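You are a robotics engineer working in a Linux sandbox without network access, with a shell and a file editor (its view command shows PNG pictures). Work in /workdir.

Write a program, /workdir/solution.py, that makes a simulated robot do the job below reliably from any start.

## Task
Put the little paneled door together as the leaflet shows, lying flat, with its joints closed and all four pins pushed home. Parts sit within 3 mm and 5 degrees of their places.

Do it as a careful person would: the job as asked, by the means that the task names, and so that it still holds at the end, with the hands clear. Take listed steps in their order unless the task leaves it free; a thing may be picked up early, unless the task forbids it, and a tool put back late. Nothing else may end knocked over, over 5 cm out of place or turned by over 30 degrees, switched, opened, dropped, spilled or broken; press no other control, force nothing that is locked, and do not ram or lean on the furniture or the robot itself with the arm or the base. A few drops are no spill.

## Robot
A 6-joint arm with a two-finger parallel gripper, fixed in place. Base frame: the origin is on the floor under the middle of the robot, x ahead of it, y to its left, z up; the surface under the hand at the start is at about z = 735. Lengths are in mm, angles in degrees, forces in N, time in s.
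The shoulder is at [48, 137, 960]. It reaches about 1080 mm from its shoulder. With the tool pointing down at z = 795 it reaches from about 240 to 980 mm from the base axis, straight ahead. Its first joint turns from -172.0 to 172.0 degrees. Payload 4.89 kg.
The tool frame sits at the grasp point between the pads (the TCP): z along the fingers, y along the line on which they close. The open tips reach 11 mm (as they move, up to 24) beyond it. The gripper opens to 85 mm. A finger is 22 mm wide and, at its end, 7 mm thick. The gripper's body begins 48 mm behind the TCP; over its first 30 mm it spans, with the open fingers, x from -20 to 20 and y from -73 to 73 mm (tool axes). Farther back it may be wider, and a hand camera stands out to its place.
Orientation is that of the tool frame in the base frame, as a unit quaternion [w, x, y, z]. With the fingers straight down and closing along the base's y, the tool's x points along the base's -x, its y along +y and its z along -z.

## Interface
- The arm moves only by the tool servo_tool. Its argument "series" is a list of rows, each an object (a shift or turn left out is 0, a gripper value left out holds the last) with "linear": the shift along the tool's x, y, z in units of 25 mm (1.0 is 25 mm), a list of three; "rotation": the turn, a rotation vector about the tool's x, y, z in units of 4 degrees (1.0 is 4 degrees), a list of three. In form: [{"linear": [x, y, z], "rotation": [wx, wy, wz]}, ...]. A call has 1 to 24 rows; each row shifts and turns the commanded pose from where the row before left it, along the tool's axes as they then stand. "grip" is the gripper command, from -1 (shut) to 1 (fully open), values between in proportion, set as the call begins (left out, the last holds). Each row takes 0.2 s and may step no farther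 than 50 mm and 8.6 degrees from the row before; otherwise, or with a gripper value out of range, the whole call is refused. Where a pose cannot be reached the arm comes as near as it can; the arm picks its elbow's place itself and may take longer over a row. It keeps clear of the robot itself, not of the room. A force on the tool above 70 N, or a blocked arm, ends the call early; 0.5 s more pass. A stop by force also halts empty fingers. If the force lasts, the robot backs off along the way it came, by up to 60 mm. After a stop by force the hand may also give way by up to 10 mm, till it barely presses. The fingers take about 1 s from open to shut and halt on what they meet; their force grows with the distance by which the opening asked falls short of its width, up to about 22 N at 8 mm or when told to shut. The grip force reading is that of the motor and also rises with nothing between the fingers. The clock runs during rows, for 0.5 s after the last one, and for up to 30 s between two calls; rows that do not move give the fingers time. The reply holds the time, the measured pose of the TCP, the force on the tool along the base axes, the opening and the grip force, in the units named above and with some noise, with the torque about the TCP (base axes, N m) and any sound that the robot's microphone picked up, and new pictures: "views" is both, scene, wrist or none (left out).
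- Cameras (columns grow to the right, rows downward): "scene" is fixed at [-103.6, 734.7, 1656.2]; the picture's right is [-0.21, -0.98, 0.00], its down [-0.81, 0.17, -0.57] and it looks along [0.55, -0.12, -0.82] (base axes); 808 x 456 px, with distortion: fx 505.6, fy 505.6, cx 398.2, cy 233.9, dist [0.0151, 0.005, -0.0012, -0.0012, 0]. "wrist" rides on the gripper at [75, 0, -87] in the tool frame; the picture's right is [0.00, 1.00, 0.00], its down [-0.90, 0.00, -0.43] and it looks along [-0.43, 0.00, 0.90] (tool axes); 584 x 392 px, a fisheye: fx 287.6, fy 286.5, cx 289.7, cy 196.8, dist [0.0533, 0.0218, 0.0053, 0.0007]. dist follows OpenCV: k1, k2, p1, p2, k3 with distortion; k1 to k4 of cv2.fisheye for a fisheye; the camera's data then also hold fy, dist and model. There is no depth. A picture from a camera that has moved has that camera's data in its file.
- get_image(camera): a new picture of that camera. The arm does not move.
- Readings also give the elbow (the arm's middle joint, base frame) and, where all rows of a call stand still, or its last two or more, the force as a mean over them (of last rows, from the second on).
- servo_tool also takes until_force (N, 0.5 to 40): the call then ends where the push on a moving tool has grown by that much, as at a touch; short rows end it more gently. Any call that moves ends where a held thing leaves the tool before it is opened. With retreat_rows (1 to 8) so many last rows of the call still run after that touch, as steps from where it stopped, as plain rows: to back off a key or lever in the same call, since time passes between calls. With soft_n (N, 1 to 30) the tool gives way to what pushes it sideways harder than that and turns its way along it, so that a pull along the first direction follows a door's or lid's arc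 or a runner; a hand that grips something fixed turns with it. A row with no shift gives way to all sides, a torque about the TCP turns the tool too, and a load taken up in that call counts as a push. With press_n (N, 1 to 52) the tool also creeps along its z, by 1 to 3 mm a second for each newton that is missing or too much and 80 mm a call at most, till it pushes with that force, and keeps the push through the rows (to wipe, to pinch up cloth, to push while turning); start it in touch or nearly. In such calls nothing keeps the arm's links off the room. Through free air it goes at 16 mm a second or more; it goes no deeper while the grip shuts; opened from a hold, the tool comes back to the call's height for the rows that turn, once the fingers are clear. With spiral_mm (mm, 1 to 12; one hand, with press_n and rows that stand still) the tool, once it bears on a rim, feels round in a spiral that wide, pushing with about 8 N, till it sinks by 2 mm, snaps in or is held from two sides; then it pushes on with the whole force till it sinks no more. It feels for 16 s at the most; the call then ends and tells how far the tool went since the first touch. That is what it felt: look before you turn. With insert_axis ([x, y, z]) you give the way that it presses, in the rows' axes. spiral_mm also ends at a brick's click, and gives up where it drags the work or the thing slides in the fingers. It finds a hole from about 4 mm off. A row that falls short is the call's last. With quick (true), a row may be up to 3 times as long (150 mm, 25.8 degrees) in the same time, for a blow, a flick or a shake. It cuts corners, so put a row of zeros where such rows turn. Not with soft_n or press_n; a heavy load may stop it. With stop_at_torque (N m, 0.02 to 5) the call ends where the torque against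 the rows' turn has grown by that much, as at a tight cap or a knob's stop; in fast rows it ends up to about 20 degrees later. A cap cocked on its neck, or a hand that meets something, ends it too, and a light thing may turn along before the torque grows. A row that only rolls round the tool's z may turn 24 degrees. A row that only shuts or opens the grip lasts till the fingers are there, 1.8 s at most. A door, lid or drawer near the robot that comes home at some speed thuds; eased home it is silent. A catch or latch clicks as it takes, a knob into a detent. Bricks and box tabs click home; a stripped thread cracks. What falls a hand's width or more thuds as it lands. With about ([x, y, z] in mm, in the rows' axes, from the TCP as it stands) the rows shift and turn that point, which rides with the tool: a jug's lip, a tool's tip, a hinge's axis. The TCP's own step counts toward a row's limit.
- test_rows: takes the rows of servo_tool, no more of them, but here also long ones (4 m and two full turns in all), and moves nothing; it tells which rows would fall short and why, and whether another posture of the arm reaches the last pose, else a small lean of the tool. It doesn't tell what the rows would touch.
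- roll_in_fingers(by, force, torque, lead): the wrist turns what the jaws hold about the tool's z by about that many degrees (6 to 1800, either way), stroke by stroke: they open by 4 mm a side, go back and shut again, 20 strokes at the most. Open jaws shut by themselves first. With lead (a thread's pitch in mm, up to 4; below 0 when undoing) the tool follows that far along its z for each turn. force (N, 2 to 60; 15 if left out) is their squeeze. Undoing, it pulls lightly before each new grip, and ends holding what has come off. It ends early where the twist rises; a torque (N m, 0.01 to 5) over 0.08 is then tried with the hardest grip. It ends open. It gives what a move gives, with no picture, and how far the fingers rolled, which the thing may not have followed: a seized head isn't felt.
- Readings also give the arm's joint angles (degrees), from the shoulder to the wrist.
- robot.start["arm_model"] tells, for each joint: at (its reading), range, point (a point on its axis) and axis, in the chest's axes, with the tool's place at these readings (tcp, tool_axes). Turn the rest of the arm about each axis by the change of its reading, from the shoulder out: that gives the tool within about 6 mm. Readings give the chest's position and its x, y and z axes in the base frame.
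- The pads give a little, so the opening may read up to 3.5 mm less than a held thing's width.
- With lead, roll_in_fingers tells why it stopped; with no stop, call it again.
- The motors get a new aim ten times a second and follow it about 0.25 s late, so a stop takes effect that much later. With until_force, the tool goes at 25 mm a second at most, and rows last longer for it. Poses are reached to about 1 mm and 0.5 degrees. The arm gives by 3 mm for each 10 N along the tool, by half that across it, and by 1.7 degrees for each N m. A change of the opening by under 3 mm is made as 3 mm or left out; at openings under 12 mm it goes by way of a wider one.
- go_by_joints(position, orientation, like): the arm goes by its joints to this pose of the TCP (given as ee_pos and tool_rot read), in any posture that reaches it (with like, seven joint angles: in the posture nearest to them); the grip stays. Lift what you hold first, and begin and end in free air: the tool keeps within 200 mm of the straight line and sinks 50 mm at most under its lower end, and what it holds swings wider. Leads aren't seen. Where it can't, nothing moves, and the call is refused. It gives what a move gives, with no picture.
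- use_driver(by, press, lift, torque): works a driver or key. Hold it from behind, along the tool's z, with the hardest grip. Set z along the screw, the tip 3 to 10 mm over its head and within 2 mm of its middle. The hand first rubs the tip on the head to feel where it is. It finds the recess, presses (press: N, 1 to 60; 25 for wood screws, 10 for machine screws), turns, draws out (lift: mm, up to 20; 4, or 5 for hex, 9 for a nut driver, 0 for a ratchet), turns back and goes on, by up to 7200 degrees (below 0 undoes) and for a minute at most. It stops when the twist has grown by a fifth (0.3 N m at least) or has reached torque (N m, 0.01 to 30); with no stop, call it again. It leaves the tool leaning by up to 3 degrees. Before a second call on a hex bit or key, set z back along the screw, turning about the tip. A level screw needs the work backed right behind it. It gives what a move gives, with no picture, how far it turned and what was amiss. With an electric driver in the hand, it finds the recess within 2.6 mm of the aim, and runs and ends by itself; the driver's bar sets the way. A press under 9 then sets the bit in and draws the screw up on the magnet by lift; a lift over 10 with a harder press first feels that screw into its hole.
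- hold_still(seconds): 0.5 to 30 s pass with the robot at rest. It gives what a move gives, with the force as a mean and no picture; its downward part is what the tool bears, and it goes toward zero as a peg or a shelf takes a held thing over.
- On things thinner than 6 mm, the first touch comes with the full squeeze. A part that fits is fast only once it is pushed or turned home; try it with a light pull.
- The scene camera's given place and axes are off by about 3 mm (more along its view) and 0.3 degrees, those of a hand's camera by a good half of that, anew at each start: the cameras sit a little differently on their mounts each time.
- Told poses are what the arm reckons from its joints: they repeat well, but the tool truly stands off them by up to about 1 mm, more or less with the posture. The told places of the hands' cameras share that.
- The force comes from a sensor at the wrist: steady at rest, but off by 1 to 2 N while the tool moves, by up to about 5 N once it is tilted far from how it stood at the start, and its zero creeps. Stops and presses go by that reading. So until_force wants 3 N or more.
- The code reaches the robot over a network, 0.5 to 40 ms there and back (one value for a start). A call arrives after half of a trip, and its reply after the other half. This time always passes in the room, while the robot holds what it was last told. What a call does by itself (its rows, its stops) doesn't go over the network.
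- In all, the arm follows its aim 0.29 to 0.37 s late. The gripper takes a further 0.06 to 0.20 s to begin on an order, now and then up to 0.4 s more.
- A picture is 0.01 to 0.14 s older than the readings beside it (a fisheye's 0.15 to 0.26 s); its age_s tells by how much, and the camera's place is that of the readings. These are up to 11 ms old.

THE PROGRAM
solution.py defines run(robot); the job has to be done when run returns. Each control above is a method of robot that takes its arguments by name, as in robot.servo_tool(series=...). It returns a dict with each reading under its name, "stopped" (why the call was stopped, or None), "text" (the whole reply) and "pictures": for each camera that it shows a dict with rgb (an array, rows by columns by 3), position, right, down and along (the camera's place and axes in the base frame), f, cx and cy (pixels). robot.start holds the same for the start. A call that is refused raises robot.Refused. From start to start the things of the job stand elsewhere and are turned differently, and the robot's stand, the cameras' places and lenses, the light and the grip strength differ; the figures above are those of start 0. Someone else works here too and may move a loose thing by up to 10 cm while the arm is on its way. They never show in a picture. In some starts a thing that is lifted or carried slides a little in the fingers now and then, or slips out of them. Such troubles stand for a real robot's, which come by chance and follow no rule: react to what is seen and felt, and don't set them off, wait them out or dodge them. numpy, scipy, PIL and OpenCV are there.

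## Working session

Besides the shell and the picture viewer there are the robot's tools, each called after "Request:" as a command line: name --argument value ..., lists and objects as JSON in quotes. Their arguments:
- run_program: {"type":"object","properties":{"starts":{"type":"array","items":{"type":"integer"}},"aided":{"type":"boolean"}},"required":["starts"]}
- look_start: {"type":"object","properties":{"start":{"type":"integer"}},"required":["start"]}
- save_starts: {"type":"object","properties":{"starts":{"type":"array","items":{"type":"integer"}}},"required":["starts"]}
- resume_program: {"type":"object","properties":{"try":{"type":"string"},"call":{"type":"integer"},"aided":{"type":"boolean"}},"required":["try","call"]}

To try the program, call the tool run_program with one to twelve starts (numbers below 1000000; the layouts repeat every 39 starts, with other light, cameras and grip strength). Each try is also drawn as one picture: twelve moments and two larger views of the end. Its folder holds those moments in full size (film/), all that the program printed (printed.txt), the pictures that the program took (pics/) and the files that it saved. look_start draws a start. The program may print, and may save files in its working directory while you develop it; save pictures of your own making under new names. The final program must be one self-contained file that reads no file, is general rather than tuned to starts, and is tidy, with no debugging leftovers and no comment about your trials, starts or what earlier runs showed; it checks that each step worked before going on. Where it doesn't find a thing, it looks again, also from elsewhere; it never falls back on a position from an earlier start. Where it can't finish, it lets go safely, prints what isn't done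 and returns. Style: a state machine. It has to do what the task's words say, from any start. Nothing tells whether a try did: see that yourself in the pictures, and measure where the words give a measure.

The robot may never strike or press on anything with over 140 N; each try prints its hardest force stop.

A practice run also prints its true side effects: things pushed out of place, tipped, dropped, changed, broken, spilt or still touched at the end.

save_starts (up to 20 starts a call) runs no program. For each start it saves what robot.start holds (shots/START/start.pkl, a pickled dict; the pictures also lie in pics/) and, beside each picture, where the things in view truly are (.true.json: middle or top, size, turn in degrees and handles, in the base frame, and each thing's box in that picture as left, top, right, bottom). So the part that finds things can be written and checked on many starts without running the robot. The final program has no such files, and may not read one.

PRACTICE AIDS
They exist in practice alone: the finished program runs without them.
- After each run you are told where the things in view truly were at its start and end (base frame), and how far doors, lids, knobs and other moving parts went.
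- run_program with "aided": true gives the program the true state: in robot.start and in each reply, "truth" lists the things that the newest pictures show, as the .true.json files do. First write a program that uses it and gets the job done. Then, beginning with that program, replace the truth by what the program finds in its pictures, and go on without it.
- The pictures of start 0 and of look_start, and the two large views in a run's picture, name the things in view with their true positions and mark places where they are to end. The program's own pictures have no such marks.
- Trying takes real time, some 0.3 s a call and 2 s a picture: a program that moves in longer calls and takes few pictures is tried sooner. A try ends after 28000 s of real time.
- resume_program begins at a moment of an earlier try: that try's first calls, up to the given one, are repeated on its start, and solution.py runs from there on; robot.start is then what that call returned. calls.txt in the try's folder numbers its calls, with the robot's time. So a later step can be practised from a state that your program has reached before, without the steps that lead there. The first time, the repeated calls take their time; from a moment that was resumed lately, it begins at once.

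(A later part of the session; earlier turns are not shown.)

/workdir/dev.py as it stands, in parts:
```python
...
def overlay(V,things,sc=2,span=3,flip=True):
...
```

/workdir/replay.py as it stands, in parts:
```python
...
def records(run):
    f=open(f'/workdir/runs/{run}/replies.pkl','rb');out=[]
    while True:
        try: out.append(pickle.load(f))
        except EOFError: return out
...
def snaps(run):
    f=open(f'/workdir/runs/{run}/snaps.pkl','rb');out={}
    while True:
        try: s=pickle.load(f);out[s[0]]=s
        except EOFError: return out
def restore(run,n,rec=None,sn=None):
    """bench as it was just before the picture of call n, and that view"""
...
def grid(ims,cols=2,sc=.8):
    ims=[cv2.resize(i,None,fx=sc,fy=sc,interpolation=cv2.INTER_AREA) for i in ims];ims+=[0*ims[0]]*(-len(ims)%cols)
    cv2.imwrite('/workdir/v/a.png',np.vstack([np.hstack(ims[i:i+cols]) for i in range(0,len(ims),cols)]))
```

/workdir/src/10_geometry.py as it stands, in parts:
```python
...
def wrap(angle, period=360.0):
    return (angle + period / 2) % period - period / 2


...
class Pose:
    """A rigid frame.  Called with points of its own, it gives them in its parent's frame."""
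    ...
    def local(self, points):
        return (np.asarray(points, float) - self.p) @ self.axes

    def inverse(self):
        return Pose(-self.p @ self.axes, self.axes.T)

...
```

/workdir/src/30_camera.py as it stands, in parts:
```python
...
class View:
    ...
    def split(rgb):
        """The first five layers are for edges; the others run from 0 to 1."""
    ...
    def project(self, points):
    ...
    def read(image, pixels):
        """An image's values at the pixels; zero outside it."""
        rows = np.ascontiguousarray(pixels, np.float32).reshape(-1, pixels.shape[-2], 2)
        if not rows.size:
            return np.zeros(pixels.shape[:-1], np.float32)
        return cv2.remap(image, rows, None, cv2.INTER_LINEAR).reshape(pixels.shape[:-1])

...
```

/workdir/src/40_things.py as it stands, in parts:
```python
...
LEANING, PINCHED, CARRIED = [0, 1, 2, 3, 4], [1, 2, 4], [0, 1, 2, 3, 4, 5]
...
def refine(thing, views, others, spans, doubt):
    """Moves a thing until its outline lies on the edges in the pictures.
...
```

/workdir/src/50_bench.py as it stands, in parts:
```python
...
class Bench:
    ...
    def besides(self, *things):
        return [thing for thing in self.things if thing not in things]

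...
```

```bash
cd /workdir; cat src/80* devtail.py; cat replay.py tr.sh ed.py
```

```text
# ----------------------------------------------------------------------------------------------
# The job
# ----------------------------------------------------------------------------------------------

# The camera's x, y and z over the door's home, and the hand's turn and lean.
SURVEY = [(0, -170, 380, 0, -15), (-240, -150, 300, 25, -10), (-200, -120, 280, -80, -20), (0, -60, 210, 0, -10),
          (0, -260, 250, 0, -10), (200, -120, 280, 80, -20), (240, -150, 300, -25, -10)]
WIDER_SURVEY = [(-330, -260, 240, 40, 0), (-330, -60, 260, 0, 25), (-60, -110, 330, 70, 10), (-90, -30, 300, -90, -10),
                (90, -30, 300, 90, -10), (310, 0, 280, 0, 10), (300, -270, 240, -40, 0)]


class State(enum.Enum):
    LOCATE = "finding the work place"
    SURVEY = "finding the parts"
    HINGE_STILE = "laying the hinge stile against the batten"
    RAILS = "fitting the three rails"
    HINGE_PINS = "pinning the hinge side"
    PANELS = "sliding in the two panels"
    KNOB_STILE = "fitting the knob stile"
    KNOB_PINS = "pinning the knob side"
    INSPECT = "checking the door"
    DONE = "done"


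class Job:
    """The state machine.  Each handler does one action, or finds its step done, and names the next state."""

    MAX_SETBACKS, MAX_ACTIONS = 20, 400

    def __init__(self, robot):
        self.robot = robot
        self.worker = Worker(robot)
        self.arm, self.bench, self.planner = self.worker.arm, self.worker.bench, self.worker.planner
        self.inspected = False
        self.handlers = {
            State.LOCATE: self.locate,
            State.SURVEY: self.survey,
            State.HINGE_STILE: lambda: self.fit_parts([HINGE_SLOT], State.RAILS),
            State.RAILS: lambda: self.fit_parts(RAIL_SLOTS, State.HINGE_PINS),
            State.HINGE_PINS: lambda: self.fit_pins(HINGE_STILE, State.PANELS),
            State.PANELS: lambda: self.fit_parts(PANEL_SLOTS, State.KNOB_STILE),
            State.KNOB_STILE: lambda: self.fit_parts([KNOB_SLOT], State.KNOB_PINS),
            State.KNOB_PINS: lambda: self.fit_pins(KNOB_STILE, State.INSPECT),
            State.INSPECT: self.inspect,
        }

    def run(self):
        state, setbacks = State.LOCATE, 0
        for _ in range(self.MAX_ACTIONS):
            try:
                state = self.handlers[state]()
            except (Setback, self.robot.Refused) as trouble:
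                print(f"While {state.value}: {trouble}.")
                self.worker.come_clear()
                self.inspected, setbacks = False, setbacks + 1
                if setbacks == self.MAX_SETBACKS:
                    break
                state = State.SURVEY if self.bench.home else State.LOCATE
            if state is State.DONE:
                print("The door is put together.")
                return
        print("Not done:", ", ".join(self.undone()))

    def undone(self):
        parts = [slot.kind.name for slot in [HINGE_SLOT] + SLOTS if not self.bench.part_in(slot)]
        return parts + ["pin"] * (STOCK[PIN] - sum(pin.slot is not None for pin in self.bench.all(PIN)))

    def camera_at(self, frame, x, y, z, turn, lean):
        """The hand that has its camera there, or as near to there as the arm reaches."""
        place, base = frame([x, y, z]), self.arm.kinematics.base
        outward = unit((place - base) * [1, 1, 0])
        hands = [Hand(place, frame.yaw + 90 + turn + twist, lean).placing(CAMERA_PLACE, place + shift * outward)
                 for twist in (0, 30, -30) for shift in sorted(range(-300, 301, 10), key=abs)]
        return next((hand for hand in hands if self.arm.kinematics.reaches(hand) and (
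            self.bench.leaflet is None or min(self.planner.gaps([hand], FULL_OPENING).values()) > 10)), None)

    def locate(self):
        """Finds the job's green mat with the scene camera, and the batten on it from high above."""
        bench, base = self.bench, self.arm.kinematics.base
        scene = View(self.robot.get_image(camera="scene")["pictures"]["scene"])
        room = Chart(flat(0, 0, BENCH_HEIGHT), (-1200, 1400), (-1300, 1300), 10.0)
        green = cv2.GaussianBlur(room.layers([scene], ["mat"], 0.0)["mat"], (0, 0), 15)
        middle = room.points[green > 0.6 * green.max()].mean(0)
        frame = flat(*middle, self.arm.kinematics.bearing(middle) - 90)
        bench.chart, views = Chart(frame, (-450, 450), (-400, 400), 2.0), []
        for x, y in ((0, -40), (-140, 20), (140, 20), (0, -200), (0, 140)):
            hand = self.camera_at(frame, x, y, 410, 0, -15)
            if hand:
                self.worker.go(hand, opening=FULL_OPENING)
                views.append(self.worker.view())
                bench.search(views, [HINGE_STILE, BATTEN])
            if bench.all(BATTEN):
                bench.adopt(base)
                bench.leaflet = Thing(LEAFLET, bench.home * flat(0, 60))
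                return State.SURVEY
        raise Setback("the batten is not to be seen")

    def survey(self):
        """Finds every part, from further places if need be, and settles what is in doubt."""
        bench, views = self.bench, []
        for places in (SURVEY, WIDER_SURVEY):
            for hand in filter(None, (self.camera_at(bench.home, *place) for place in places)):
                self.worker.travel(hand)
                views.append(self.worker.view())
            if bench.mount is None:
                self.measure_camera(views)
            bench.update(views)
            bench.search(views)
            if bench.room is None:
                bench.find_leaflet(views)
            bench.map_room(views)
            for pin in bench.all(PIN):
                if pin.freedom in (LEANING, UPRIGHT) or (pin.likeness or 0) < 0.85:
                    self.examine_pin(pin)
            if not bench.missing():
                break
        else:
            raise Setback(f"the {bench.missing()[0].name} is not to be seen")
        for rail in bench.all(END_RAIL):
            self.examine_groove(rail)
        return State.HINGE_STILE

    def measure_camera(self, views):
        """Measures how the camera sits on the hand from the flat parts, which all the pictures share."""
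        bench = self.bench
        bench.search(views, [kind for kind in STOCK if kind is not PIN])
        bench.mount = calibrate(bench.things, views)
        bench.adopt(self.arm.kinematics.base)
        self.arm.centre_on_pads(np.clip(np.median([pad_offset(view) for view in views]), -1.5, 1.5))

    def examine_pin(self, pin):
        """Finds a leaning, lying or doubtful pin anew in close pictures from three sides."""
        head, views, eyes = pin.middle, [], []
        for _ in range(3):
            hand = self.planner.vantage(head, lambda eye: min([1.0] + [norm(unit(eye) - other) for other in eyes])
                                        - norm(eye) / 400)
            self.worker.travel(hand)
            views.append(self.worker.view())
            eyes.append(unit(hand(CAMERA_PLACE) - head))
        self.bench.things.remove(pin)
        self.bench.search(views, [PIN])

    def examine_groove(self, rail):
        """Looks at an end rail from the side until it is clear which side has the groove."""
        for side in (1, -1, 1):
            if rail.groove_evidence > 0.9 or rail.slot:
                return
            outward = side * rail.pose.axes[:, 1]
            self.worker.look(self.planner.vantage(rail.middle + 21 * outward,
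                                                  lambda eye: 200 * (eye @ outward) / (eye @ eye)), rail)

    def fit_parts(self, slots, following):
        """Takes the flat parts of one of the leaflet's steps one action further."""
        bench = self.bench
        choices = [(slot, part, bench.in_lane(slot, part), slot.lined_up(bench.frame_of(slot), part))
                   for slot in slots if not bench.part_in(slot) for part in bench.all(slot.kind) if part.slot is None]
        choices = [choice for choice in choices if choice[3] or not bench.joined(choice[1])]
        if not choices:
            return following
        slot, part, in_way, lined_up = min(choices, key=lambda choice: (
            not choice[3], len(choice[2]), norm(bench.home.local(choice[1].pose.p) - choice[0].pose.p)))
        if in_way:
            self.park(in_way[0])
        elif lined_up:
            self.advance(part, slot)
        else:
            self.bring(part, [(0.0, pose) for pose in slot.poses(bench.frame_of(slot), slot.run_up)])
        return State.HINGE_STILE

    def advance(self, part, slot):
        """Moves a part that lies before its slot further in: in the fingers where they have room."""
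        bench, frame = self.bench, self.bench.frame_of(slot)
        short = slot.error(frame, part)[1]
        if short > slot.push_length + 6:
            grasp = self.planner.transfer(part, [(0.0, slot.nearest(frame, part, slot.push_length))])
            if grasp:
                return self.park(grasp.blockers[0], (part,)) if grasp.blockers else self.worker.slide(grasp, slot)
        opening, way = min(FULL_OPENING, 2 * slot.half_width - 40), frame.axes[:, 1]
        hand, in_way = self.planner.shove(part, way, short, opening)
        if not hand:
            raise Setback(f"the {part.kind.name} cannot be pushed in")
        if in_way:
            return self.park(in_way[0], (part,))
        self.worker.push(part, hand, way, short + (0.3 if part.kind is PANEL else bench.overtravel()), opening)

    def fit_pins(self, kind, following):
        """Takes the pins of one stile one action further."""
        bench = self.bench
        stile = bench.one(kind)
        for socket in ((stile, 0), (stile, 1)):
            pin = bench.pin_in(socket)
            if pin is None:
                pin = min(bench.loose_pins(), key=lambda pin: norm(pin.pose.p - stile.mouth(socket[1])))
                self.bring(pin, [(0.0, Pose(stile.mouth(socket[1]), bench.home.axes))], [socket])
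                return State.HINGE_STILE
            if pin.slot is None:
                self.worker.press(pin)
                return State.HINGE_STILE
        return following

    def bring(self, thing, targets, sockets=(), fixed=(), parking=False):
        """Moves a thing to one of the targets, or does the first thing that this calls for."""
        grasp = self.planner.transfer(thing, targets, fixed)
        if grasp is None and thing.kind is not PIN and not self.planner.grasps(thing, fixed):
            self.rake(thing, fixed)
        elif grasp is None and not parking:
            self.park(thing, fixed)
        elif grasp is None:
            raise Setback(f"there is no way to move the {thing.kind.name}")
        elif grasp.blockers:
            self.park(grasp.blockers[0], (thing, *fixed))
        elif sockets:
            self.worker.plug(grasp, next(socket for socket, (_, pose) in zip(sockets, targets) if pose is grasp.target))
        else:
            self.worker.carry(grasp)

    def park(self, thing, fixed=()):
        """Gets a thing out of the way: a pin into the pin holder, a flat part onto free mat."""
        if thing.kind is PIN:
            holder = self.bench.one(HOLDER)
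            sockets = [(holder, index) for index in range(len(HOLDER.holes)) if not self.bench.pin_in((holder, index))]
            targets = [(0.0, Pose(holder.mouth(index), holder.pose.axes)) for _, index in sockets]
            self.bring(thing, targets, sockets, fixed, parking=True)
        else:
            self.bring(thing, self.planner.parking(thing), (), fixed, parking=True)

    def rake(self, thing, fixed):
        """Draws a flat part that lies beyond the reach of a grasp nearer with the fingertips."""
        inward = unit((self.arm.kinematics.base - thing.pose.p) * [1, 1, 0])
        ways = [sign * thing.pose.axes[:, axis] for axis in (0, 1) for sign in (1, -1)]
        for way, distance in itertools.product(sorted(ways, key=lambda way: -way @ inward)[:2], (70, 45, 20)):
            swept = np.vstack([thing.bulk + along * way for along in np.linspace(8, distance + 8, 8)])
            in_way = [other for other in self.bench.besides(thing) + [self.bench.leaflet] if other.distance(swept).min() < 2]
            hand, beside = self.planner.shove(thing, way, distance, 36)
            in_way += beside
            if hand and set(self.bench.loose()).difference(fixed).issuperset(in_way):
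                return self.park(in_way[0], (thing, *fixed)) if in_way else self.worker.push(thing, hand, way, distance, 36)
        raise Setback(f"the {thing.kind.name} is out of reach")

    def inspect(self):
        """Looks the finished door over from above, which also leaves the hand clear of it."""
        if self.inspected:
            return State.DONE
        for place in ((0, -90, 250, 0, -10), (0, -200, 300, 0, -10)):
            self.worker.look(self.camera_at(self.bench.home, *place))
        self.inspected = True
        return State.HINGE_STILE


def run(robot):
    Job(robot).run()


# ---- DEV ONLY ----
import pickle as _pickle, time as _time, traceback as _tb
_NAMES={'hinge stile':(HINGE_STILE,0),'knob stile':(KNOB_STILE,0),'drilled end rail':(END_RAIL,-90),'double-grooved rail':(MIDDLE_RAIL,-90),'raised panel':(PANEL,-90),'walnut pin':(PIN,0),'pin holder':(HOLDER,0)}
class _Rec:
    def __init__(s,robot):
        s.r=robot;s.start=robot.start;s.Refused=robot.Refused;s.n=0;s.truth=[];s.t=0;s.snapfile='snaps.pkl'
        s.f=open('replies.pkl','wb');_pickle.dump(s.strip(robot.start),s.f)
    @staticmethod
    def strip(rep):
        rep=dict(rep);rep['pictures']={k:{a:b for a,b in v.items() if a!='rgb'} for k,v in (rep.get('pictures') or {}).items()};return rep
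    def __getattr__(s,name):
        def call(**kw):
            s.n+=1;rep=getattr(s.r,name)(**kw);_pickle.dump((name,kw,s.strip(rep)),s.f);s.f.flush()
            if rep.get('pictures'): s.truth=rep.get('truth') or []
            s.t=rep.get('time_s',s.t);return rep
        return call
def _trace(J,R,out):
    B,W=J.bench,J.worker
    def log(*a): print(f'{R.n:3d} {R.t:4.0f}s',*a,file=out,flush=True)
    J.log=log
    def desc(t):
        if B.home is None: return t.kind.name
        p=B.home.local(t.pose.p);s=f'{t.kind.name}({p[0]:.1f},{p[1]:.1f}'+(f',z{p[2]:.1f},t{t.pose.tilt:.0f})' if t.kind is PIN else f',{wrap(t.pose.yaw-B.home.yaw):.1f}d)')
        s+=f' L{t.likeness:.2f}' if t.likeness is not None else ' L-'
        c=[(norm(np.array(x['centre'][:2])-t.pose.p[:2]),x) for x in R.truth if _NAMES.get(x['name'],(0,))[0] is t.kind and 'yaw' in x]
        if c and min(c,key=lambda q:q[0])[0]<120:
            x=min(c,key=lambda q:q[0])[1];e=(t.pose.p-np.array(x['centre']))@B.home.axes
            s+=f' err[{e[0]:.1f},{e[1]:.1f}'+(f',z{t.pose.p[2]-x["foot_top_z"][0]:.1f}]' if t.kind is PIN else f',{wrap(t.pose.yaw-x["yaw"]-_NAMES[x["name"]][1],t.kind.symmetry):.1f}d]')
        return s+(' SET' if t.slot else '')
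    J.desc=desc
    def wrapf(o,name,pre=None,post=None):
        f=getattr(o,name)
        def g(*a,**k):
            if pre: pre(*a,**k)
            r=f(*a,**k)
            if post: post(r,*a,**k)
            return r
        setattr(o,name,g)
    gd=lambda g:f'{desc(g.thing)} turn{wrap(g.hand.turn-B.home.yaw):.0f} lean{g.hand.lean} op{g.opening} cost{g.cost:.0f}'
    for n in ('carry','slide','plug'):
        wrapf(W,n,lambda g,*a,n=n:log(n.upper(),gd(g),'-> (%.0f,%.0f)'%tuple(B.home.local(g.target.p)[:2])))
    wrapf(W,'push',lambda t,h,way,d,op:log('PUSH',desc(t),f'lean{h.lean} d{d:.1f} op{op}'))
    wrapf(W,'press',lambda p:log('PRESS',desc(p)))
    wrapf(J,'examine_pin',lambda p:log('EXAMINE',desc(p)))
    wrapf(W,'look',None,lambda r,h,*w:log('  look',*map(desc,w)))
    wrapf(B,'update',None,lambda r,*a:r and log('  GONE',*map(desc,r)))
    def loaded(r,view):
        l0,l1,load=W.dev;h=J.arm.pose.inverse()*load.pose;h0=W.h0;d=h0.inverse()*h
        load.likeness=l1;t=[x for x in R.truth if _NAMES.get(x['name'],(0,))[0] is load.kind and norm(np.array(x['centre'])-load.middle)<60]
        log(f'  load L{l0 or 0:.2f}>{l1:.2f} step',np.round(d.p,1),np.round(rotation_vector(d.axes),1),'true',[(x['foot_top_z'][0]-round((J.arm.pose*h0).p[2]),x.get('tilt'),np.round((J.arm.pose*h0).local(x['centre'])[:2],1)) for x in t])
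    wrapf(W,'measure_load',lambda v:setattr(W,'h0',W.held),loaded)
    if 0: wrapf(W,'measure_pin',lambda o:log('  held before',np.round(W.held.p,1),np.round(W.held.axes[:,2],2)),lambda r,o:log('  held after',np.round(W.held.p,1),np.round(W.held.axes[:,2],2),desc(W.grasp.thing),desc(o)))
    def moved(r,*goals,**k):
        if k.get('guard') or not r:
            A=J.arm;log('    move',('ok' if r else 'STOP '+str(A.reply['stopped'])[:40]),'miss',np.round((A.pose.p-goals[-1].p)@(B.home.axes if B.home else np.eye(3)),1),'F',np.round(A.force@(B.home.axes if B.home else np.eye(3)),0),f'op{A.opening:.1f}')
    wrapf(J.arm,'move',None,moved)
    wrapf(J.arm,'grip',None,lambda r,o:o==0 and log(f'    grip {J.arm.opening:.1f} {J.arm.reply["gripper_force"]:.0f}N'))
    snaps=open(getattr(R,'snapfile','snaps.pkl'),'wb')
    def snap(r):
        if B.leaflet is None: return
        ts=B.things;sl=[HINGE_SLOT]+SLOTS
        _pickle.dump((R.n,B.mount,J.arm.pads.p[1],[(t.kind.name,t.pose.p,t.pose.axes,t.freedom,sl.index(t.slot) if t.slot in sl else bool(t.slot) and 99 or None,(ts.index(t.socket[0]),t.socket[1]) if t.socket and t.socket[0] in ts else None) for t in ts],
            (B.home.p,B.home.axes),(B.leaflet.pose.p,B.leaflet.pose.axes),W.grasp and W.grasp.thing in ts and (ts.index(W.grasp.thing),W.held.p,W.held.axes)),snaps);snaps.flush()
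    wrapf(W,'view',None,snap)
    def surveyed(r):
        log('SURVEY mount',np.round(B.mount,2),'pads',np.round(J.arm.pads.p[1],2))
        for t in B.things: log('     ',desc(t),f'g{t.groove_evidence:.1f}' if t.kind is END_RAIL else '')
    wrapf(J,'survey',None,surveyed);J.handlers[State.SURVEY]=J.survey
    wrapf(W,'come_clear',lambda *a:log('SETBACK',_tb.format_exc().strip().split('\n')[-1],'@',[l.strip().split(' in ')[-1] for l in _tb.format_exc().split('\n') if 'File' in l and not l.endswith(' in g')][-4:]))
def run(robot):
    R=_Rec(robot);J=Job(R);J.MAX_SETBACKS=6;J.MAX_ACTIONS=400
    _trace(J,R,open('trace.txt','w'));t0=_time.process_time()
    J.run();J.log('END cpu %.0f'%(_time.process_time()-t0))
"""replay a recorded dev run offline: J=replay('012_start1',stop=call, own=False)"""
exec(open('/workdir/dev.py').read())
import io
exec(open('/workdir/devtail.py').read())
class End(BaseException): pass
def records(run):
    f=open(f'/workdir/runs/{run}/replies.pkl','rb');out=[]
    while True:
        try: out.append(pickle.load(f))
        except EOFError: return out
@functools.lru_cache(None)
def picfiles(run):
    rec=records(run);out={}
    for cam in ('wrist','scene'):
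        ns=[n for n in range(1,len(rec)) if cam in rec[n][2]['pictures']]
        fs=sorted(glob.glob(f'/workdir/runs/{run}/pics/*_{cam}.png'),key=lambda f:int(f.split('/')[-1].split('_')[0]))[1:]
        out.update({(n,cam):f for n,f in zip(ns,fs)})
    return out
def picture(run,n,rep,cam='wrist'):
    p=dict(rep['pictures'][cam]);p['rgb']=cv2.imread(picfiles(run)[n,cam])[...,::-1].copy();return p
class Fake:
    Refused=KeyError
    def __init__(s,run,stop):
        s.run=run;s.rec=records(run);s.start=s.rec[0];s.n=0;s.stop=stop;s.truth=[];s.t=0;s.snapfile=f'/workdir/runs/{run}/snaps.pkl' if stop>=10**9 else '/dev/null'
    def __getattr__(s,name):
        def call(**kw):
            if s.n+1>=len(s.rec) or s.n>=s.stop: raise End
            s.n+=1;nm,k,rep=s.rec[s.n]
            if nm!=name or k.get('views')!=kw.get('views'): print('DIVERGED at',s.n);raise End
            rep=dict(rep);rep['pictures']={c:picture(s.run,s.n,rep,c) for c in rep['pictures']}
            if rep['pictures']: s.truth=rep.get('truth') or []
            s.t=rep.get('time_s',0);return rep
        return call
def replay(run,stop=10**9,out=None):
    R=Fake(run,stop);J=Job(R);_trace(J,R,out or io.StringIO());J.views={}
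    f=J.worker.view
    def view():
        V=f();V.rgb=J.arm.reply['pictures']['wrist']['rgb'];J.views[R.n]=V
        for k in sorted(J.views)[:-16]: del J.views[k]
        return V
    J.worker.view=view
    try: J.run()
    except End: pass
    return J
def view_of(run,n,mount,rec=None,pad=0):
    rep=(rec or records(run))[n][2];w,x,y,z=rep['tool_rot']
    V=View(p:=picture(run,n,rep),Pose(rep['ee_pos'],Rotation.from_quat([x,y,z,w]).as_matrix())*Pose([0,pad,0]),rep['opening'],mount);V.rgb=p['rgb'];V.truth=rep.get('truth');return V

def snaps(run):
    f=open(f'/workdir/runs/{run}/snaps.pkl','rb');out={}
    while True:
        try: s=pickle.load(f);out[s[0]]=s
        except EOFError: return out
def restore(run,n,rec=None,sn=None):
    """bench as it was just before the picture of call n, and that view"""
    _,mount,pad,ts,home,leaf,held=(sn or snaps(run))[n];B=Bench();K={k.name:k for k in STOCK};sl=[HINGE_SLOT]+SLOTS
    fr={tuple(f):f for f in (LEVEL,STANDING,SOCKETED,UPRIGHT,LEANING)}
    B.things=[Thing(K[t[0]],Pose(t[1],t[2]),fr.get(tuple(t[3]),t[3])) for t in ts]
    for th,t in zip(B.things,ts):
        th.socket=t[5] and (B.things[t[5][0]],t[5][1]);th.slot=None if t[4] is None else th.socket if t[4]==99 else sl[t[4]]
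    B.mount=mount;B.home=Pose(*home);B.leaflet=Thing(LEAFLET,Pose(*leaf));B.chart=Chart(B.home,(-450,450),(-390,230),2.0)
    V=view_of(run,n,mount,rec,pad);B.held=None
    if held: B.held=B.things[held[0]];B.held.pose=V.tool*Pose(held[1],held[2])
    return B,V
def grid(ims,cols=2,sc=.8):
    ims=[cv2.resize(i,None,fx=sc,fy=sc,interpolation=cv2.INTER_AREA) for i in ims];ims+=[0*ims[0]]*(-len(ims)%cols)
    cv2.imwrite('/workdir/v/a.png',np.vstack([np.hstack(ims[i:i+cols]) for i in range(0,len(ims),cols)]))
#!/bin/bash
# brief of a trace: actions, setbacks, odd loads
for r in "$@"; do echo "== $r"; python3 - $r <<'P'
import sys,re
out=[]
for l in open(f'/workdir/runs/{sys.argv[1]}/trace.txt'):
    n=l.split()[0];b=l[10:].strip()
    m=re.match(r'(CARRY|SLIDE|PUSH|PLUG|PRESS|EXAMINE) (\w{3})',b)
    if m:
        lean=re.search(r'lean(-?\d+)',b);out.append(m[1][:2].lower()+':'+m[2]+(f'/{lean[1]}' if lean and lean[1]!='0' else ''))
    elif b.startswith(('GONE','SETBACK','END')): out.append(f'\n[{n} {b[:170].replace("<run_path>.","")}]\n')
    elif b.startswith('load'):
        v=[float(x) for x in re.findall(r'-?\d+\.\d*',b.split('true')[0])]
        if v[1]<.7 or max(map(abs,v[2:5]))>2.8 or max(map(abs,v[5:8]))>4: out.append(f'\n[{n} {b[:150]}]\n')
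    elif b.startswith('move STOP'):
        v=[float(x) for x in re.findall(r'-?\d+\.\d*',b.split('miss')[1])]
        if max(map(abs,v[:3]))>7.5: out.append(f'[{n} stop {v[:3]}]')
print(' '.join(out).replace('\n \n','\n'))
P
done
def sub(f,a,b,n=1):
    f='/workdir/src/'+f if not f.startswith('/') else f
    import glob;f=glob.glob(f+'*')[0]
    s=open(f).read();assert s.count(a)>=1,(f,a);assert n==0 or s.count(a)==1,('ambiguous',f,a);open(f,'w').write(s.replace(a,b))
```

```bash
cd /workdir; ls runs; sed -n 1,140p runs/015_start6/trace.txt | cut -c1-170
```

```text
003_start3
004_start1
005_start1
006_start1
007_start1
008_start1
009_start23
009_start6
010_start0
010_start10
010_start12
010_start17
010_start22
010_start32
010_start34
010_start37
010_start43
010_start69
010_start8
010_start9
011_start1
012_start1
012_start7
013_start1
013_start11
014_start11
014_start22
014_start23
014_start37
014_start6
015_start11
015_start22
015_start23
015_start37
015_start6
 17   32s SURVEY mount [ 1.25  0.11 -0.35  0.09  0.15 -0.05] pads 1.1
 17   32s       hinge stile(-0.1,-0.2,0.1d) L1.00 SET 
 17   32s       batten(0.0,32.7,0.0d) L1.00 
 17   32s       knob stile(56.6,-242.7,171.9d) L1.00 err[-0.5,1.4,0.3d] 
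 17   32s       pin holder(-214.5,-225.4,0.1d) L0.99 
 17   32s       end rail(274.7,-191.8,129.1d) L0.99 err[-0.7,0.6,-0.5d] g1.0
 17   32s       end rail(-205.0,-74.7,-70.5d) L1.00 err[0.1,1.3,-0.1d] g1.0
 17   32s       middle rail(230.2,25.1,173.5d) L0.99 err[-0.8,1.2,-0.1d] 
 17   32s       panel(-269.4,91.2,46.7d) L1.00 err[-0.1,1.7,0.0d] 
 17   32s       panel(77.8,-96.2,106.4d) L1.00 err[-0.7,1.6,-0.2d] 
 17   32s       pin(-360.5,-50.3,z0.0,t0) L1.00 err[-0.9,1.6,z0.0] 
 17   32s       pin(-85.8,-163.6,z0.0,t0) L0.99 err[-0.6,1.0,z0.0] 
 17   32s       pin(-323.6,-206.6,z0.0,t0) L0.99 err[-0.7,1.9,z0.0] 
 17   32s       pin(-137.2,-19.0,z0.0,t0) L0.98 err[-0.3,1.4,z0.0] 
 17   32s CARRY panel(77.8,-96.2,106.4d) L1.00 err[-0.7,1.6,-0.2d] turn106 lean0 op80 cost1 -> (206,-60)
 19   48s   look panel(77.7,-96.2,106.4d) L1.00 err[-0.9,1.6,-0.3d]
 21   52s     move ok miss [-0.  -0.1  0.2] F [-1. -0. -0.] op80.3
 22   54s     grip 60.0 25N
 25   60s   load L0.47>0.75 step [-1.6 -0.1 -1. ] [-1.8  0.3 -0.4] true [(-1.0, 0, array([-2. , -0.8]))]
 26   63s     move ok miss [ 0.4 -0.1  2.5] F [-1. -1.  3.] op60.0
 30   68s   look panel(204.6,-60.1,-0.3d) L1.00 err[0.0,1.0,0.0d]
 30   68s CARRY end rail(274.7,-191.2,129.1d) L1.00 err[-0.7,1.2,-0.5d] turn129 lean0 op60 cost2 -> (90,-105)
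 32   74s   look end rail(274.8,-191.8,129.2d) L1.00 err[-0.6,0.6,-0.5d]
 34   77s     move ok miss [-0.1  0.2  0.4] F [-0. -1.  0.] op60.0
 35   80s     grip 40.0 25N
 38   84s   load L0.99>0.92 step [ 0.1  0.1 -0.2] [ 0.7  0.3 -0.1] true [(0.0, 0, array([-1.4, -1.3]))]
 39   87s     move ok miss [0.  0.1 2. ] F [-1. -1.  4.] op40.0
 43   92s   look end rail(90.2,-105.0,90.1d) L1.00 err[-0.8,1.3,-0.6d]
 43   92s SLIDE end rail(90.2,-105.0,90.1d) L1.00 err[-0.8,1.3,-0.6d] turn90 lean0 op60 cost1 -> (90,-65)
 45   95s   look end rail(90.2,-105.1,90.0d) L1.00 err[-0.8,1.2,-0.6d]
 47   98s     move ok miss [-0.2  0.1  0.8] F [-1. -0.  0.] op60.3
 48  101s     grip 40.0 25N
 49  102s     move ok miss [-0.1 -0.   0.8] F [-1.  0. -0.] op40.0
 50  104s     move ok miss [ 0.3 -2.4  0.8] F [-3. -9.  5.] op40.0
 54  110s   look end rail(90.1,-64.1,90.1d) L1.00 err[-1.1,1.7,-0.6d] SET
 54  110s CARRY middle rail(230.7,25.2,173.7d) L- err[-0.3,1.3,0.0d] turn-6 lean8 op60 cost2 -> (0,-104)
 56  114s   look middle rail(230.8,25.1,173.5d) L1.00 err[-0.3,1.3,-0.2d]
 58  118s     move ok miss [-0.1  0.3  0.1] F [-1. -0. -0.] op60.3
 59  120s     grip 40.0 24N
 62  126s   load L0.58>0.98 step [-2.2 -0.1 -0.4] [0.3 0.4 0.1] true [(0.0, 0, array([-0.2,  0.6]))]
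 63  130s     move STOP stopped in row 8: the force on the tool  miss [0.1 0.1 2.2] F [-0. -1.  0.] op40.0
 67  134s   look middle rail(0.4,-102.7,-90.2d) L1.00 err[-0.6,1.3,0.2d]
 67  134s SLIDE middle rail(0.4,-102.7,-90.2d) L1.00 err[-0.6,1.3,0.2d] turn90 lean0 op60 cost1 -> (0,-64)
 69  137s   look middle rail(0.3,-102.4,-90.1d) L1.00 err[-0.7,1.6,0.2d]
 71  141s     move ok miss [0.  0.2 0.1] F [-0. -0. -0.] op60.3
 72  142s     grip 40.0 25N
 73  143s     move ok miss [-0.  -0.   0.1] F [-1. -1. -0.] op40.0
 74  146s     move ok miss [ 0.  -3.1  0.2] F [ -0. -10.   1.] op40.0
 78  151s   look middle rail(0.4,-64.0,-89.9d) L1.00 err[-0.4,1.6,0.4d] SET
 78  151s PLUG pin(-85.8,-163.4,z0.0,t0) L1.00 err[-0.6,1.2,z0.0] turn37 lean0 op34 cost0 -> (-192,-247)
 80  157s   look pin(-85.6,-163.5,z0.0,t0) L1.00 err[-0.4,1.0,z0.0]
 82  161s     move ok miss [0.  0.6 0.3] F [-1. -0. -0.] op34.5
 83  162s     grip 13.9 25N
 86  167s   load L0.90>1.00 step [ 0.  -0.2 -0.8] [ 0.  -1.4  0. ] true [(0.0, 1, array([-0.8, -1.4]))]
 90  172s     move STOP stopped in row 7: the force on the tool  miss [0.5 0.3 1.2] F [-1. -0.  0.] op13.9
 94  177s   look pin(-192.5,-247.7,z10.0,t0) L1.00 err[-1.0,1.1,z-0.0]
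 94  177s PLUG pin(-136.9,-19.0,z0.0,t0) L- err[-0.0,1.4,z0.0] turn37 lean0 op34 cost0 -> (-236,-248)
 96  182s   look pin(-137.3,-18.8,z0.0,t0) L0.98 err[-0.4,1.5,z0.0]
 98  186s     move ok miss [ 0.2 -0.3  0.4] F [-1. -1.  0.] op34.5
 99  187s     grip 13.9 24N
102  192s   load L0.94>1.00 step [ 0.   0.5 -0.4] [-0.  -1.7  0. ] true [(0.0, 0, array([-0.6, -1.3]))]
106  197s     move STOP stopped in row 7: the force on the tool  miss [0.1 0.1 1.9] F [-1. -0.  1.] op13.9
110  202s   look pin(-236.5,-247.7,z10.2,t0) L1.00 err[-0.8,0.6,z0.2]
110  202s CARRY end rail(-205.2,-74.1,-70.4d) L- err[-0.1,1.8,-0.1d] turn110 lean0 op60 cost1 -> (-90,-104)
112  207s   look end rail(-205.6,-74.5,-70.5d) L1.00 err[-0.5,1.5,-0.1d]
114  211s     move ok miss [-0.  -0.   0.1] F [-1. -0.  0.] op60.3
115  213s     grip 40.0 25N
118  217s   load L0.95>0.91 step [ 0.2 -0.3 -0.6] [ 0.2 -0.1 -0.2] true [(0.0, 0, array([1.9, 1.3]))]
119  220s     move STOP stopped in row 8: the force on the tool  miss [0.1 0.5 2.2] F [-1. -1.  0.] op40.0
123  225s   look end rail(-89.8,-104.6,-89.8d) L1.00 err[-1.3,1.3,-0.5d]
123  225s SLIDE end rail(-89.8,-104.6,-89.8d) L1.00 err[-1.3,1.3,-0.5d] turn90 lean0 op60 cost1 -> (-90,-65)
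125  228s   look end rail(-89.8,-104.3,-89.9d) L1.00 err[-1.3,1.5,-0.5d]
127  232s     move ok miss [ 0.4 -0.   0.3] F [-0.  0. -0.] op60.3
128  234s     grip 40.0 24N
129  234s     move ok miss [0.2 0.  0.3] F [-1. -0. -0.] op40.0
130  237s     move STOP stopped in row 8: the force on the tool  miss [ 0.2 -3.7  0.2] F [ 0. -1. -0.] op40.0
134  242s   look end rail(-90.0,-64.2,-89.8d) L1.00 err[-1.2,1.8,-0.5d] SET
134  242s PLUG pin(-192.6,-247.2,z10.0,t0) L- err[-1.1,1.6,z0.0] turn37 lean0 op34 cost4 -> (90,-4)
136  248s   look pin(-192.4,-247.6,z9.9,t0) L1.00 err[-1.0,1.2,z-0.1]
138  252s     move ok miss [-0.4 -0.   0. ] F [-0. -0. -0.] op34.5
139  254s     grip 13.9 24N
142  260s   load L0.62>1.00 step [-0.   0.1  2.7] [ 0.  -2.7 -0. ] true [(0.0, 0, array([-0.3, -0.5]))]
144  263s     move STOP stopped in row 7: the force on the tool  miss [-0.2 -0.3 11.7] F [ 0. -1.  0.] op13.9
149  268s     move STOP stopped in row 3: the force on the tool  miss [-0.3  0.  15.2] F [-0. -1.  1.] op13.6
154  272s     move STOP stopped in row 4: the force on the tool  miss [-0.2 -0.6 13.9] F [0. 0. 1.] op13.6
157  275s     move STOP stopped in row 4: the force on the tool  miss [-0.3 -0.  14.1] F [-1. -0.  0.] op13.6
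160  278s     move STOP stopped in row 4: the force on the tool  miss [-0.1 -0.4 14.1] F [ 0. -1.  1.] op13.6
164  282s     move STOP stopped in row 3: the force on the tool  miss [ 0.3  0.4 18.5] F [-1. -0.  1.] op13.6
169  287s     move STOP stopped in row 4: the force on the tool  miss [-0.3 -0.1 13.3] F [-0. -0.  1.] op13.6
174  292s     move STOP stopped in row 2: the force on the tool  miss [ 0.2  0.2 16.3] F [-0. -1.  1.] op13.6
174  292s SETBACK <run_path>.Setback: the pin does not go into its hole @ ['<lambda>', 'fit_pins', 'bring', 'plug']
177  298s     move STOP stopped in row 7: the force on the tool  miss [ 0.4  0.4 15.5] F [-0. -1.  0.] op13.6
193  328s EXAMINE pin(-147.3,-280.3,z1.9,t77) L0.91 err[4.3,-14.0,z7.9]
200  353s SURVEY mount [ 1.25  0.11 -0.35  0.09  0.15 -0.05] pads 1.1
200  353s       hinge stile(1.0,-0.2,-0.3d) L1.00 err[-0.9,1.1,0.1d] SET 
200  353s       batten(0.0,32.7,0.0d) L1.00 
200  353s       knob stile(56.8,-242.8,171.9d) L1.00 err[-0.4,1.3,0.3d] 
200  353s       pin holder(-214.7,-225.6,-0.1d) L1.00 err[-0.8,1.6,0.2d] 
200  353s       end rail(90.1,-65.4,89.1d) L0.74 err[-0.8,3.9,0.5d] SET g1.0
200  353s       end rail(-89.4,-65.3,-90.3d) L1.00 err[-0.5,0.7,0.1d] SET g3.6
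200  353s       middle rail(0.3,-66.5,-90.6d) L1.00 err[-0.9,1.9,-0.3d] SET 
200  353s       panel(-269.4,91.1,46.7d) L1.00 err[-0.2,1.5,0.1d] 
200  353s       panel(204.6,-60.2,-0.3d) L0.93 err[0.0,0.9,0.1d] 
200  353s       pin(-360.2,-50.5,z0.0,t0) L0.99 err[-0.6,1.4,z0.0] 
200  353s       pin(-323.4,-206.6,z0.0,t0) L0.99 err[-0.6,1.9,z0.0] 
200  353s       pin(-236.7,-247.6,z8.9,t0) L1.00 err[-0.5,1.4,z-1.1] 
200  353s       pin(-376.0,-178.4,z0.0,t0) L0.79 err[-53.2,30.2,z0.0] 
200  353s PLUG pin(-236.7,-247.6,z8.9,t0) L1.00 err[-0.5,1.4,z-1.1] turn37 lean0 op34 cost6 -> (91,-6)
202  364s   GONE pin(-376.0,-178.4,z0.0,t0) L0.00 err[-53.2,30.2,z0.0]
202  364s SETBACK <run_path>.Setback: the pin is not where it was @ ['bring', 'plug', 'take', 'look']
216  391s EXAMINE pin(-147.3,-280.2,z2.3,t77) L0.91 err[4.4,-13.9,z8.3]
223  416s SURVEY mount [ 1.25  0.11 -0.35  0.09  0.15 -0.05] pads 1.1
223  416s       hinge stile(1.1,-0.3,-0.3d) L1.00 err[-0.8,1.1,0.0d] SET 
223  416s       batten(0.0,32.7,0.0d) L1.00 
223  416s       knob stile(56.8,-242.7,171.9d) L1.00 err[-0.4,1.3,0.3d] 
223  416s       pin holder(-214.5,-225.6,-0.1d) L0.98 err[-0.7,1.6,0.3d] 
223  416s       end rail(90.2,-67.8,88.9d) L1.00 err[-0.8,1.5,0.3d] SET g1.0
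223  416s       end rail(-89.3,-65.3,-90.3d) L1.00 err[-0.5,0.7,0.0d] SET g3.6
223  416s       middle rail(0.3,-66.7,-90.8d) L0.99 err[-0.9,1.7,-0.4d] SET 
223  416s       panel(-269.4,91.2,46.6d) L1.00 err[-0.2,1.7,0.0d] 
223  416s       panel(204.0,-60.1,-0.3d) L0.93 err[-0.6,1.0,0.1d] 
223  416s       pin(-360.3,-50.5,z0.0,t0) L0.99 err[-0.7,1.4,z0.0] 
223  416s       pin(-323.5,-206.7,z0.0,t0) L1.00 err[-0.6,1.9,z0.0] 
223  416s       pin(-236.6,-247.5,z8.9,t0) L1.00 err[-0.3,1.5,z-1.1] 
223  416s       pin(-374.0,-181.4,z0.0,t0) L0.81 err[-51.2,27.1,z0.0] 
223  416s PLUG pin(-236.6,-247.5,z8.9,t0) L1.00 err[-0.3,1.5,z-1.1] turn37 lean0 op34 cost6 -> (91,-6)
225  426s   GONE pin(-374.0,-181.4,z0.0,t0) L0.00 err[-51.2,27.1,z0.0]
225  426s SETBACK <run_path>.Setback: the pin is not where it was @ ['bring', 'plug', 'take', 'look']
239  454s EXAMINE pin(-147.4,-279.8,z2.3,t77) L0.90 err[4.3,-13.6,z8.3]
246  480s SURVEY mount [ 1.25  0.11 -0.35  0.09  0.15 -0.05] pads 1.1
246  480s       hinge stile(1.1,-0.1,-0.4d) L1.00 err[-0.7,1.2,0.0d] SET 
246  480s       batten(0.0,32.7,0.0d) L1.00 
246  480s       knob stile(56.6,-242.5,171.8d) L1.00 err[-0.5,1.6,0.2d] 
246  480s       pin holder(-214.5,-225.4,-0.0d) L0.99 err[-0.6,1.8,0.3d] 
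246  480s       end rail(90.1,-68.3,88.9d) L1.00 err[-0.8,1.0,0.3d] g1.0
246  480s       end rail(-89.2,-65.2,-90.4d) L1.00 err[-0.4,0.8,-0.0d] SET g3.6
246  480s       middle rail(0.3,-66.7,-90.8d) L1.00 err[-0.8,1.6,-0.4d] SET 
246  480s       panel(-269.4,91.2,46.6d) L0.99 err[-0.1,1.7,-0.0d] 
246  480s       panel(203.8,-60.1,-0.3d) L0.98 err[-0.8,1.0,0.1d] 
246  480s       pin(-360.2,-50.4,z0.0,t0) L1.00 err[-0.6,1.5,z0.0] 
```

```bash
cd /workdir; export OMP_NUM_THREADS=1 OPENBLAS_NUM_THREADS=1; cat > b1.py <<'E'
exec(open('replay.py').read())
run=sys.argv[1];rec=records(run);sn=snaps(run);home=Pose(*sn[max(sn)][4])
names=sys.argv[2].split(',');lo,hi=int(sys.argv[3]),int(sys.argv[4])
for n in range(max(lo,1),min(hi,len(rec))):
    t=rec[n][2].get('truth')
    if t and rec[n][2]['pictures']:
        out=[]
        for x in t:
            if any(k in x['name'] for k in names) and 'centre' in x:
                p=home.local(x['centre'])
                if len(sys.argv)>5 or (abs(p[0])<130 and -180<p[1]<30): out.append(f"{x['name'][:5]}({p[0]:.1f},{p[1]:.1f},z{p[2]:.0f},{wrap(x.get('yaw',0)-home.yaw):.1f},t{x.get('tilt')})")
        print(n,*sorted(out))
E
python3 b1.py 015_start6 rail,hinge,pin 40 200
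```

```text
43 drill(91.0,-106.3,z11,-179.4,t0) hinge(0.5,-1.5,z11,0.6,t0) walnu(-85.2,-164.5,z16,12.6,t0)
45 drill(91.0,-106.3,z11,-179.4,t0) hinge(0.5,-1.5,z11,0.6,t0) walnu(-85.2,-164.5,z16,12.6,t0)
54 drill(91.2,-65.7,z11,-179.4,t0) hinge(1.1,-0.7,z11,0.6,t0) walnu(-85.2,-164.5,z16,12.6,t0)
56 drill(91.2,-65.7,z11,-179.4,t0) hinge(1.1,-0.7,z11,0.6,t0) walnu(-85.2,-164.5,z16,12.6,t0)
62 doubl(1.0,-104.0,z67,179.6,t0) drill(91.2,-65.7,z11,-179.4,t0) hinge(1.1,-0.7,z11,0.6,t0) walnu(-85.2,-164.5,z16,12.6,t0)
67 doubl(1.0,-104.0,z11,179.6,t0) drill(91.2,-65.7,z11,-179.4,t0) hinge(1.1,-0.7,z11,0.6,t0) walnu(-85.2,-164.5,z16,12.6,t0)
69 doubl(1.0,-104.0,z11,179.6,t0) drill(91.2,-65.7,z11,-179.4,t0) hinge(1.1,-0.7,z11,0.6,t0) walnu(-85.2,-164.5,z16,12.6,t0)
78 doubl(0.8,-65.5,z11,179.6,t0) drill(91.2,-65.7,z11,-179.4,t0) hinge(1.1,-0.7,z11,0.6,t0) walnu(-85.2,-164.5,z16,12.6,t0)
80 doubl(0.8,-65.5,z11,179.6,t0) drill(91.2,-65.7,z11,-179.4,t0) hinge(1.1,-0.7,z11,0.6,t0) walnu(-85.2,-164.5,z16,12.6,t0)
86 doubl(0.8,-65.5,z11,179.6,t0) drill(91.2,-65.7,z11,-179.4,t0) hinge(1.1,-0.7,z11,0.6,t0)
94 doubl(0.8,-65.5,z11,179.6,t0) drill(91.2,-65.7,z11,-179.4,t0) hinge(1.1,-0.7,z11,0.6,t0)
96 doubl(0.8,-65.5,z11,179.6,t0) drill(91.2,-65.7,z11,-179.4,t0) hinge(1.1,-0.7,z11,0.6,t0)
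102 doubl(0.8,-65.5,z11,179.6,t0) drill(91.2,-65.7,z11,-179.4,t0) hinge(1.1,-0.7,z11,0.6,t0)
110 doubl(0.8,-65.5,z11,179.6,t0) drill(91.2,-65.7,z11,-179.4,t0) hinge(1.1,-0.7,z11,0.6,t0)
112 doubl(0.8,-65.5,z11,179.6,t0) drill(91.2,-65.7,z11,-179.4,t0) hinge(1.1,-0.7,z11,0.6,t0)
118 doubl(0.8,-65.5,z11,179.6,t0) drill(-88.5,-105.8,z67,0.6,t0) drill(91.2,-65.7,z11,-179.4,t0) hinge(1.1,-0.7,z11,0.6,t0)
123 doubl(0.8,-65.5,z11,179.6,t0) drill(-88.5,-105.8,z11,0.6,t0) drill(91.2,-65.7,z11,-179.4,t0) hinge(1.1,-0.7,z11,0.6,t0)
125 doubl(0.8,-65.5,z11,179.6,t0) drill(-88.5,-105.8,z11,0.6,t0) drill(91.2,-65.7,z11,-179.4,t0) hinge(1.1,-0.7,z11,0.6,t0)
134 doubl(0.8,-65.5,z11,179.6,t0) drill(-88.8,-66.0,z11,0.6,t0) drill(91.2,-65.7,z11,-179.4,t0) hinge(1.1,-0.7,z11,0.6,t0)
136 doubl(0.8,-65.5,z11,179.6,t0) drill(-88.8,-66.0,z11,0.6,t0) drill(91.2,-65.7,z11,-179.4,t0) hinge(1.1,-0.7,z11,0.6,t0)
142 doubl(0.8,-65.5,z11,179.6,t0) drill(-88.8,-66.0,z11,0.6,t0) drill(91.2,-65.7,z11,-179.4,t0) hinge(1.1,-0.7,z11,0.6,t0) walnu(90.6,-5.3,z74,61.6,t0)
181 doubl(1.1,-68.4,z11,179.6,t0) drill(-88.8,-66.0,z11,-0.4,t0) drill(90.9,-69.3,z11,178.6,t0) hinge(1.9,-1.4,z11,-0.4,t0)
183 doubl(1.1,-68.4,z11,179.6,t0) drill(-88.8,-66.0,z11,-0.4,t0) drill(90.9,-69.3,z11,178.6,t0) hinge(1.9,-1.4,z11,-0.4,t0)
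185 doubl(1.1,-68.4,z11,179.6,t0) drill(-88.8,-66.0,z11,-0.4,t0) drill(90.9,-69.3,z11,178.6,t0) hinge(1.9,-1.4,z11,-0.4,t0)
187 doubl(1.1,-68.4,z11,179.6,t0) drill(-88.8,-66.0,z11,-0.4,t0) drill(90.9,-69.3,z11,178.6,t0) hinge(1.9,-1.4,z11,-0.4,t0)
189 doubl(1.1,-68.4,z11,179.6,t0) drill(-88.8,-66.0,z11,-0.4,t0) drill(90.9,-69.3,z11,178.6,t0) hinge(1.9,-1.4,z11,-0.4,t0)
191 doubl(1.1,-68.4,z11,179.6,t0) drill(-88.8,-66.0,z11,-0.4,t0) drill(90.9,-69.3,z11,178.6,t0) hinge(1.9,-1.4,z11,-0.4,t0)
193 doubl(1.1,-68.4,z11,179.6,t0) drill(-88.8,-66.0,z11,-0.4,t0) drill(90.9,-69.3,z11,178.6,t0)
195 doubl(1.1,-68.4,z11,179.6,t0) drill(-88.8,-66.0,z11,-0.4,t0) drill(90.9,-69.3,z11,178.6,t0) hinge(1.9,-1.4,z11,-0.4,t0)
197 doubl(1.1,-68.4,z11,179.6,t0) drill(-88.8,-66.0,z11,-0.4,t0) drill(90.9,-69.3,z11,178.6,t0) hinge(1.9,-1.4,z11,-0.4,t0)
```

```bash
cd /workdir; export OMP_NUM_THREADS=1 OPENBLAS_NUM_THREADS=1; cat dev.py; cat a6.py; grep -h "load L" runs/01[345]*/trace.txt | grep -v "^ *$" | awk '{print}' | grep -E "\[ ?-?0\. +-?[0-9.]+ +-?[0-9.]+\] \[ ?-?0\. " | cut -c1-130
```

```text
import pickle,glob,json,sys,time
for _f in sorted(glob.glob('/workdir/src/*.py')): exec(compile(open(_f).read(),_f,'exec'))
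np.set_printoptions(linewidth=200,suppress=True,precision=2)
def survey(s):
    d=pickle.load(open(glob.glob(f'/workdir/runs/*_start{s}/survey.pkl')[0],'rb'))
    d['V']=[]
    for v in d['views']:
        V=View(v['pic'],Pose(v['p'],v['axes']),v['opening']);V.rgb=v['pic']['rgb'];d['V'].append(V)
    return d
STARTS=[0,6,8,9,10,12,17,22,23,32,34,37,43,69]
NAMES={'hinge stile':(HINGE_STILE,0),'knob stile':(KNOB_STILE,0),'drilled end rail':(END_RAIL,-90),'double-grooved rail':(MIDDLE_RAIL,-90),'raised panel':(PANEL,-90),'walnut pin':(PIN,0),'pin holder':(HOLDER,0)}
def true_things(truth):
    out=[]
    for t in truth:
        if t['name'] in NAMES and 'yaw' in t:
            k,a=NAMES[t['name']]
            th=Thing(k,flat(t['centre'][0],t['centre'][1],t['foot_top_z'][0],t['yaw']+a),[0,1] if k is PIN else LEVEL);th.tilt=t['tilt'];th.true=th.pose
            if not any(o.kind is k and norm(o.pose.p-th.pose.p)<5 for o in out): out.append(th)
    return out
def overlay(V,things,sc=2,span=3,flip=True):
    im=cv2.resize(V.rgb[...,::-1],None,fx=sc,fy=sc,interpolation=cv2.INTER_CUBIC)
    for t in things:
        f=outline_fit(V,t,[o for o in things if o is not t],span)
        if f and len(f[0]):
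            for p,o,ok in zip(V.project(f[0]),f[1],f[2]):
                col=(0,0,0) if not ok else (255,0,0) if o<-.7 else (0,0,255) if o>.7 else (0,255,0)
                cv2.circle(im,tuple(np.rint(((p+.5)*sc-.5)*16).astype(int)),14,col,-1,shift=4)
    return im[::-1,::-1] if flip else im
exec(open('replay.py').read())
ims=[]
for a in sys.argv[1:]:
    run,n,k=a.split(':');n=int(n);k=globals()[k]
    B,V=restore(run,n)
    for t in B.all(k):
        o=B.besides(t);p=B.home.local(t.pose.p);print(n,p,likeness(t,[V],o),np.round(mark_scores(t,[V],o),2).tolist())
    if not B.held: B.update([V])
    ims.append(overlay(V,B.things))
grid(ims)
 54  115s   load L0.88>0.95 step [-0.   0.5  1.1] [-0.  -2.9 -0. ] true [(0.0, 1, array([ 0.7, -0.6]))]
118  225s   load L1.00>1.00 step [-0.   0.3  0.9] [-0.  -3.1 -0. ] true [(0.0, 1, array([ 0.9, -0.9]))]
138  258s   load L0.92>1.00 step [-0.  -0.3  0.3] [ 0.   2.9 -0. ] true [(0.0, 1, array([ 1. , -1.4]))]
301  546s   load L0.83>1.00 step [ 0.  -0.2 -1.6] [ 0.  -1.4  0. ] true [(0.0, 1, array([-0.2, -1. ]))]
 89  169s   load L0.68>0.79 step [-0.  -0.  -0.9] [ 0.  -1.1  0. ] true [(-1.0, 1, array([ 1.2, -0.4]))]
130  240s   load L0.81>0.97 step [ 0.  -0.3 -1.7] [ 0.  -0.5 -0. ] true [(0.0, 1, array([0.6, 0.7]))]
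152  274s   load L1.00>1.00 step [-0.  -0.1  0.7] [ 0. -2. -0.] true [(-1.0, 1, array([2.3, 0.1]))]
 89  168s   load L0.93>1.00 step [0.  1.  0.5] [-0.  -1.3  0. ] true [(-1.0, 1, array([2.3, 0.6]))]
129  239s   load L1.00>1.00 step [ 0.  -0.3 -0.2] [ 0.  -1.1 -0. ] true [(0.0, 1, array([ 1.6, -0.6]))]
151  276s   load L0.88>1.00 step [ 0.  -0.5 -0.4] [-0. -2. -0.] true [(-2.0, 1, array([2.1, 0. ]))]
280  493s   load L0.90>1.00 step [ 0.  -0.5 -1.1] [ 0.  -0.9 -0. ] true [(-1.0, 1, array([ 1.7, -0.1]))]
302  529s   load L0.97>1.00 step [ 0.  -0.7  0.1] [ 0.  -1.5  0. ] true [(-1.0, 2, array([ 1.5, -0.2]))]
118  245s   load L1.00>1.00 step [0.  0.  0.3] [ 0.  -1.6 -0. ] true [(0.0, 1, array([ 0.1, -1. ]))]
 28   69s   load L0.94>1.00 step [ 0.  -0.8 -0.7] [ 0.  -1.4 -0. ] true [(-1.0, 1, array([-1.9,  0.2]))]
114  202s   load L1.00>1.00 step [-0.   0.5  0.2] [ 0.  -0.8  0. ] true [(-1.0, 2, array([-1.4,  0.2]))]
134  232s   load L1.00>1.00 step [-0.   0.3  0.5] [ 0.  -1.3 -0. ] true [(0.0, 1, array([-1.2,  0.7]))]
243  414s   load L1.00>1.00 step [ 0. -0.  0.] [ 0.  -1.2  0. ] true [(-1.0, 0, array([-1.2, -0.3]))]
263  448s   load L1.00>1.00 step [-0.   0.1  1.6] [-0.  -1.6 -0. ] true [(0.0, 2, array([-1.5,  0.1]))]
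 86  167s   load L0.90>1.00 step [ 0.  -0.2 -0.8] [ 0.  -1.4  0. ] true [(0.0, 1, array([-0.8, -1.4]))]
102  192s   load L0.94>1.00 step [ 0.   0.5 -0.4] [-0.  -1.7  0. ] true [(0.0, 0, array([-0.6, -1.3]))]
142  260s   load L0.62>1.00 step [-0.   0.1  2.7] [ 0.  -2.7 -0. ] true [(0.0, 0, array([-0.3, -0.5]))]
```

```bash
cd /workdir; export OMP_NUM_THREADS=1 OPENBLAS_NUM_THREADS=1; cat > b2.py <<'E'
exec(open('replay.py').read())
ims=[]
for a in sys.argv[1:]:
    run,n=a.split(':');n=int(n)
    B,V=restore(run,n);t=B.held
    h=V.tool.inverse()*t.pose;print('held',h.p,h.axes[:,2])
    c=V.project(t.pose([0,0,15])[None])[0];x0,y0=int(c[0]-50),int(c[1]-50)
    def crop():
        im=overlay(V,[t],sc=6,span=6,flip=False)[y0*6:y0*6+600,x0*6:x0*6+600];return im
    ims.append(crop())
    t.freedom=PINCHED;refine(t,[V],B.besides(t),(8,6,4,3,3),1.5);ims.append(crop())
grid(ims,4,.65)
E
python3 b2.py 015_start6:142 015_start6:102 015_start6:86 015_start11:89
```

```text
held [ 0.   0.  45.9] [-0. -0. -1.]
held [ 0.   0.  45.9] [ 0. -0. -1.]
held [ 0.   0.  45.9] [ 0.  0. -1.]
held [ 0.   0.  45.9] [-0.  0. -1.]
```

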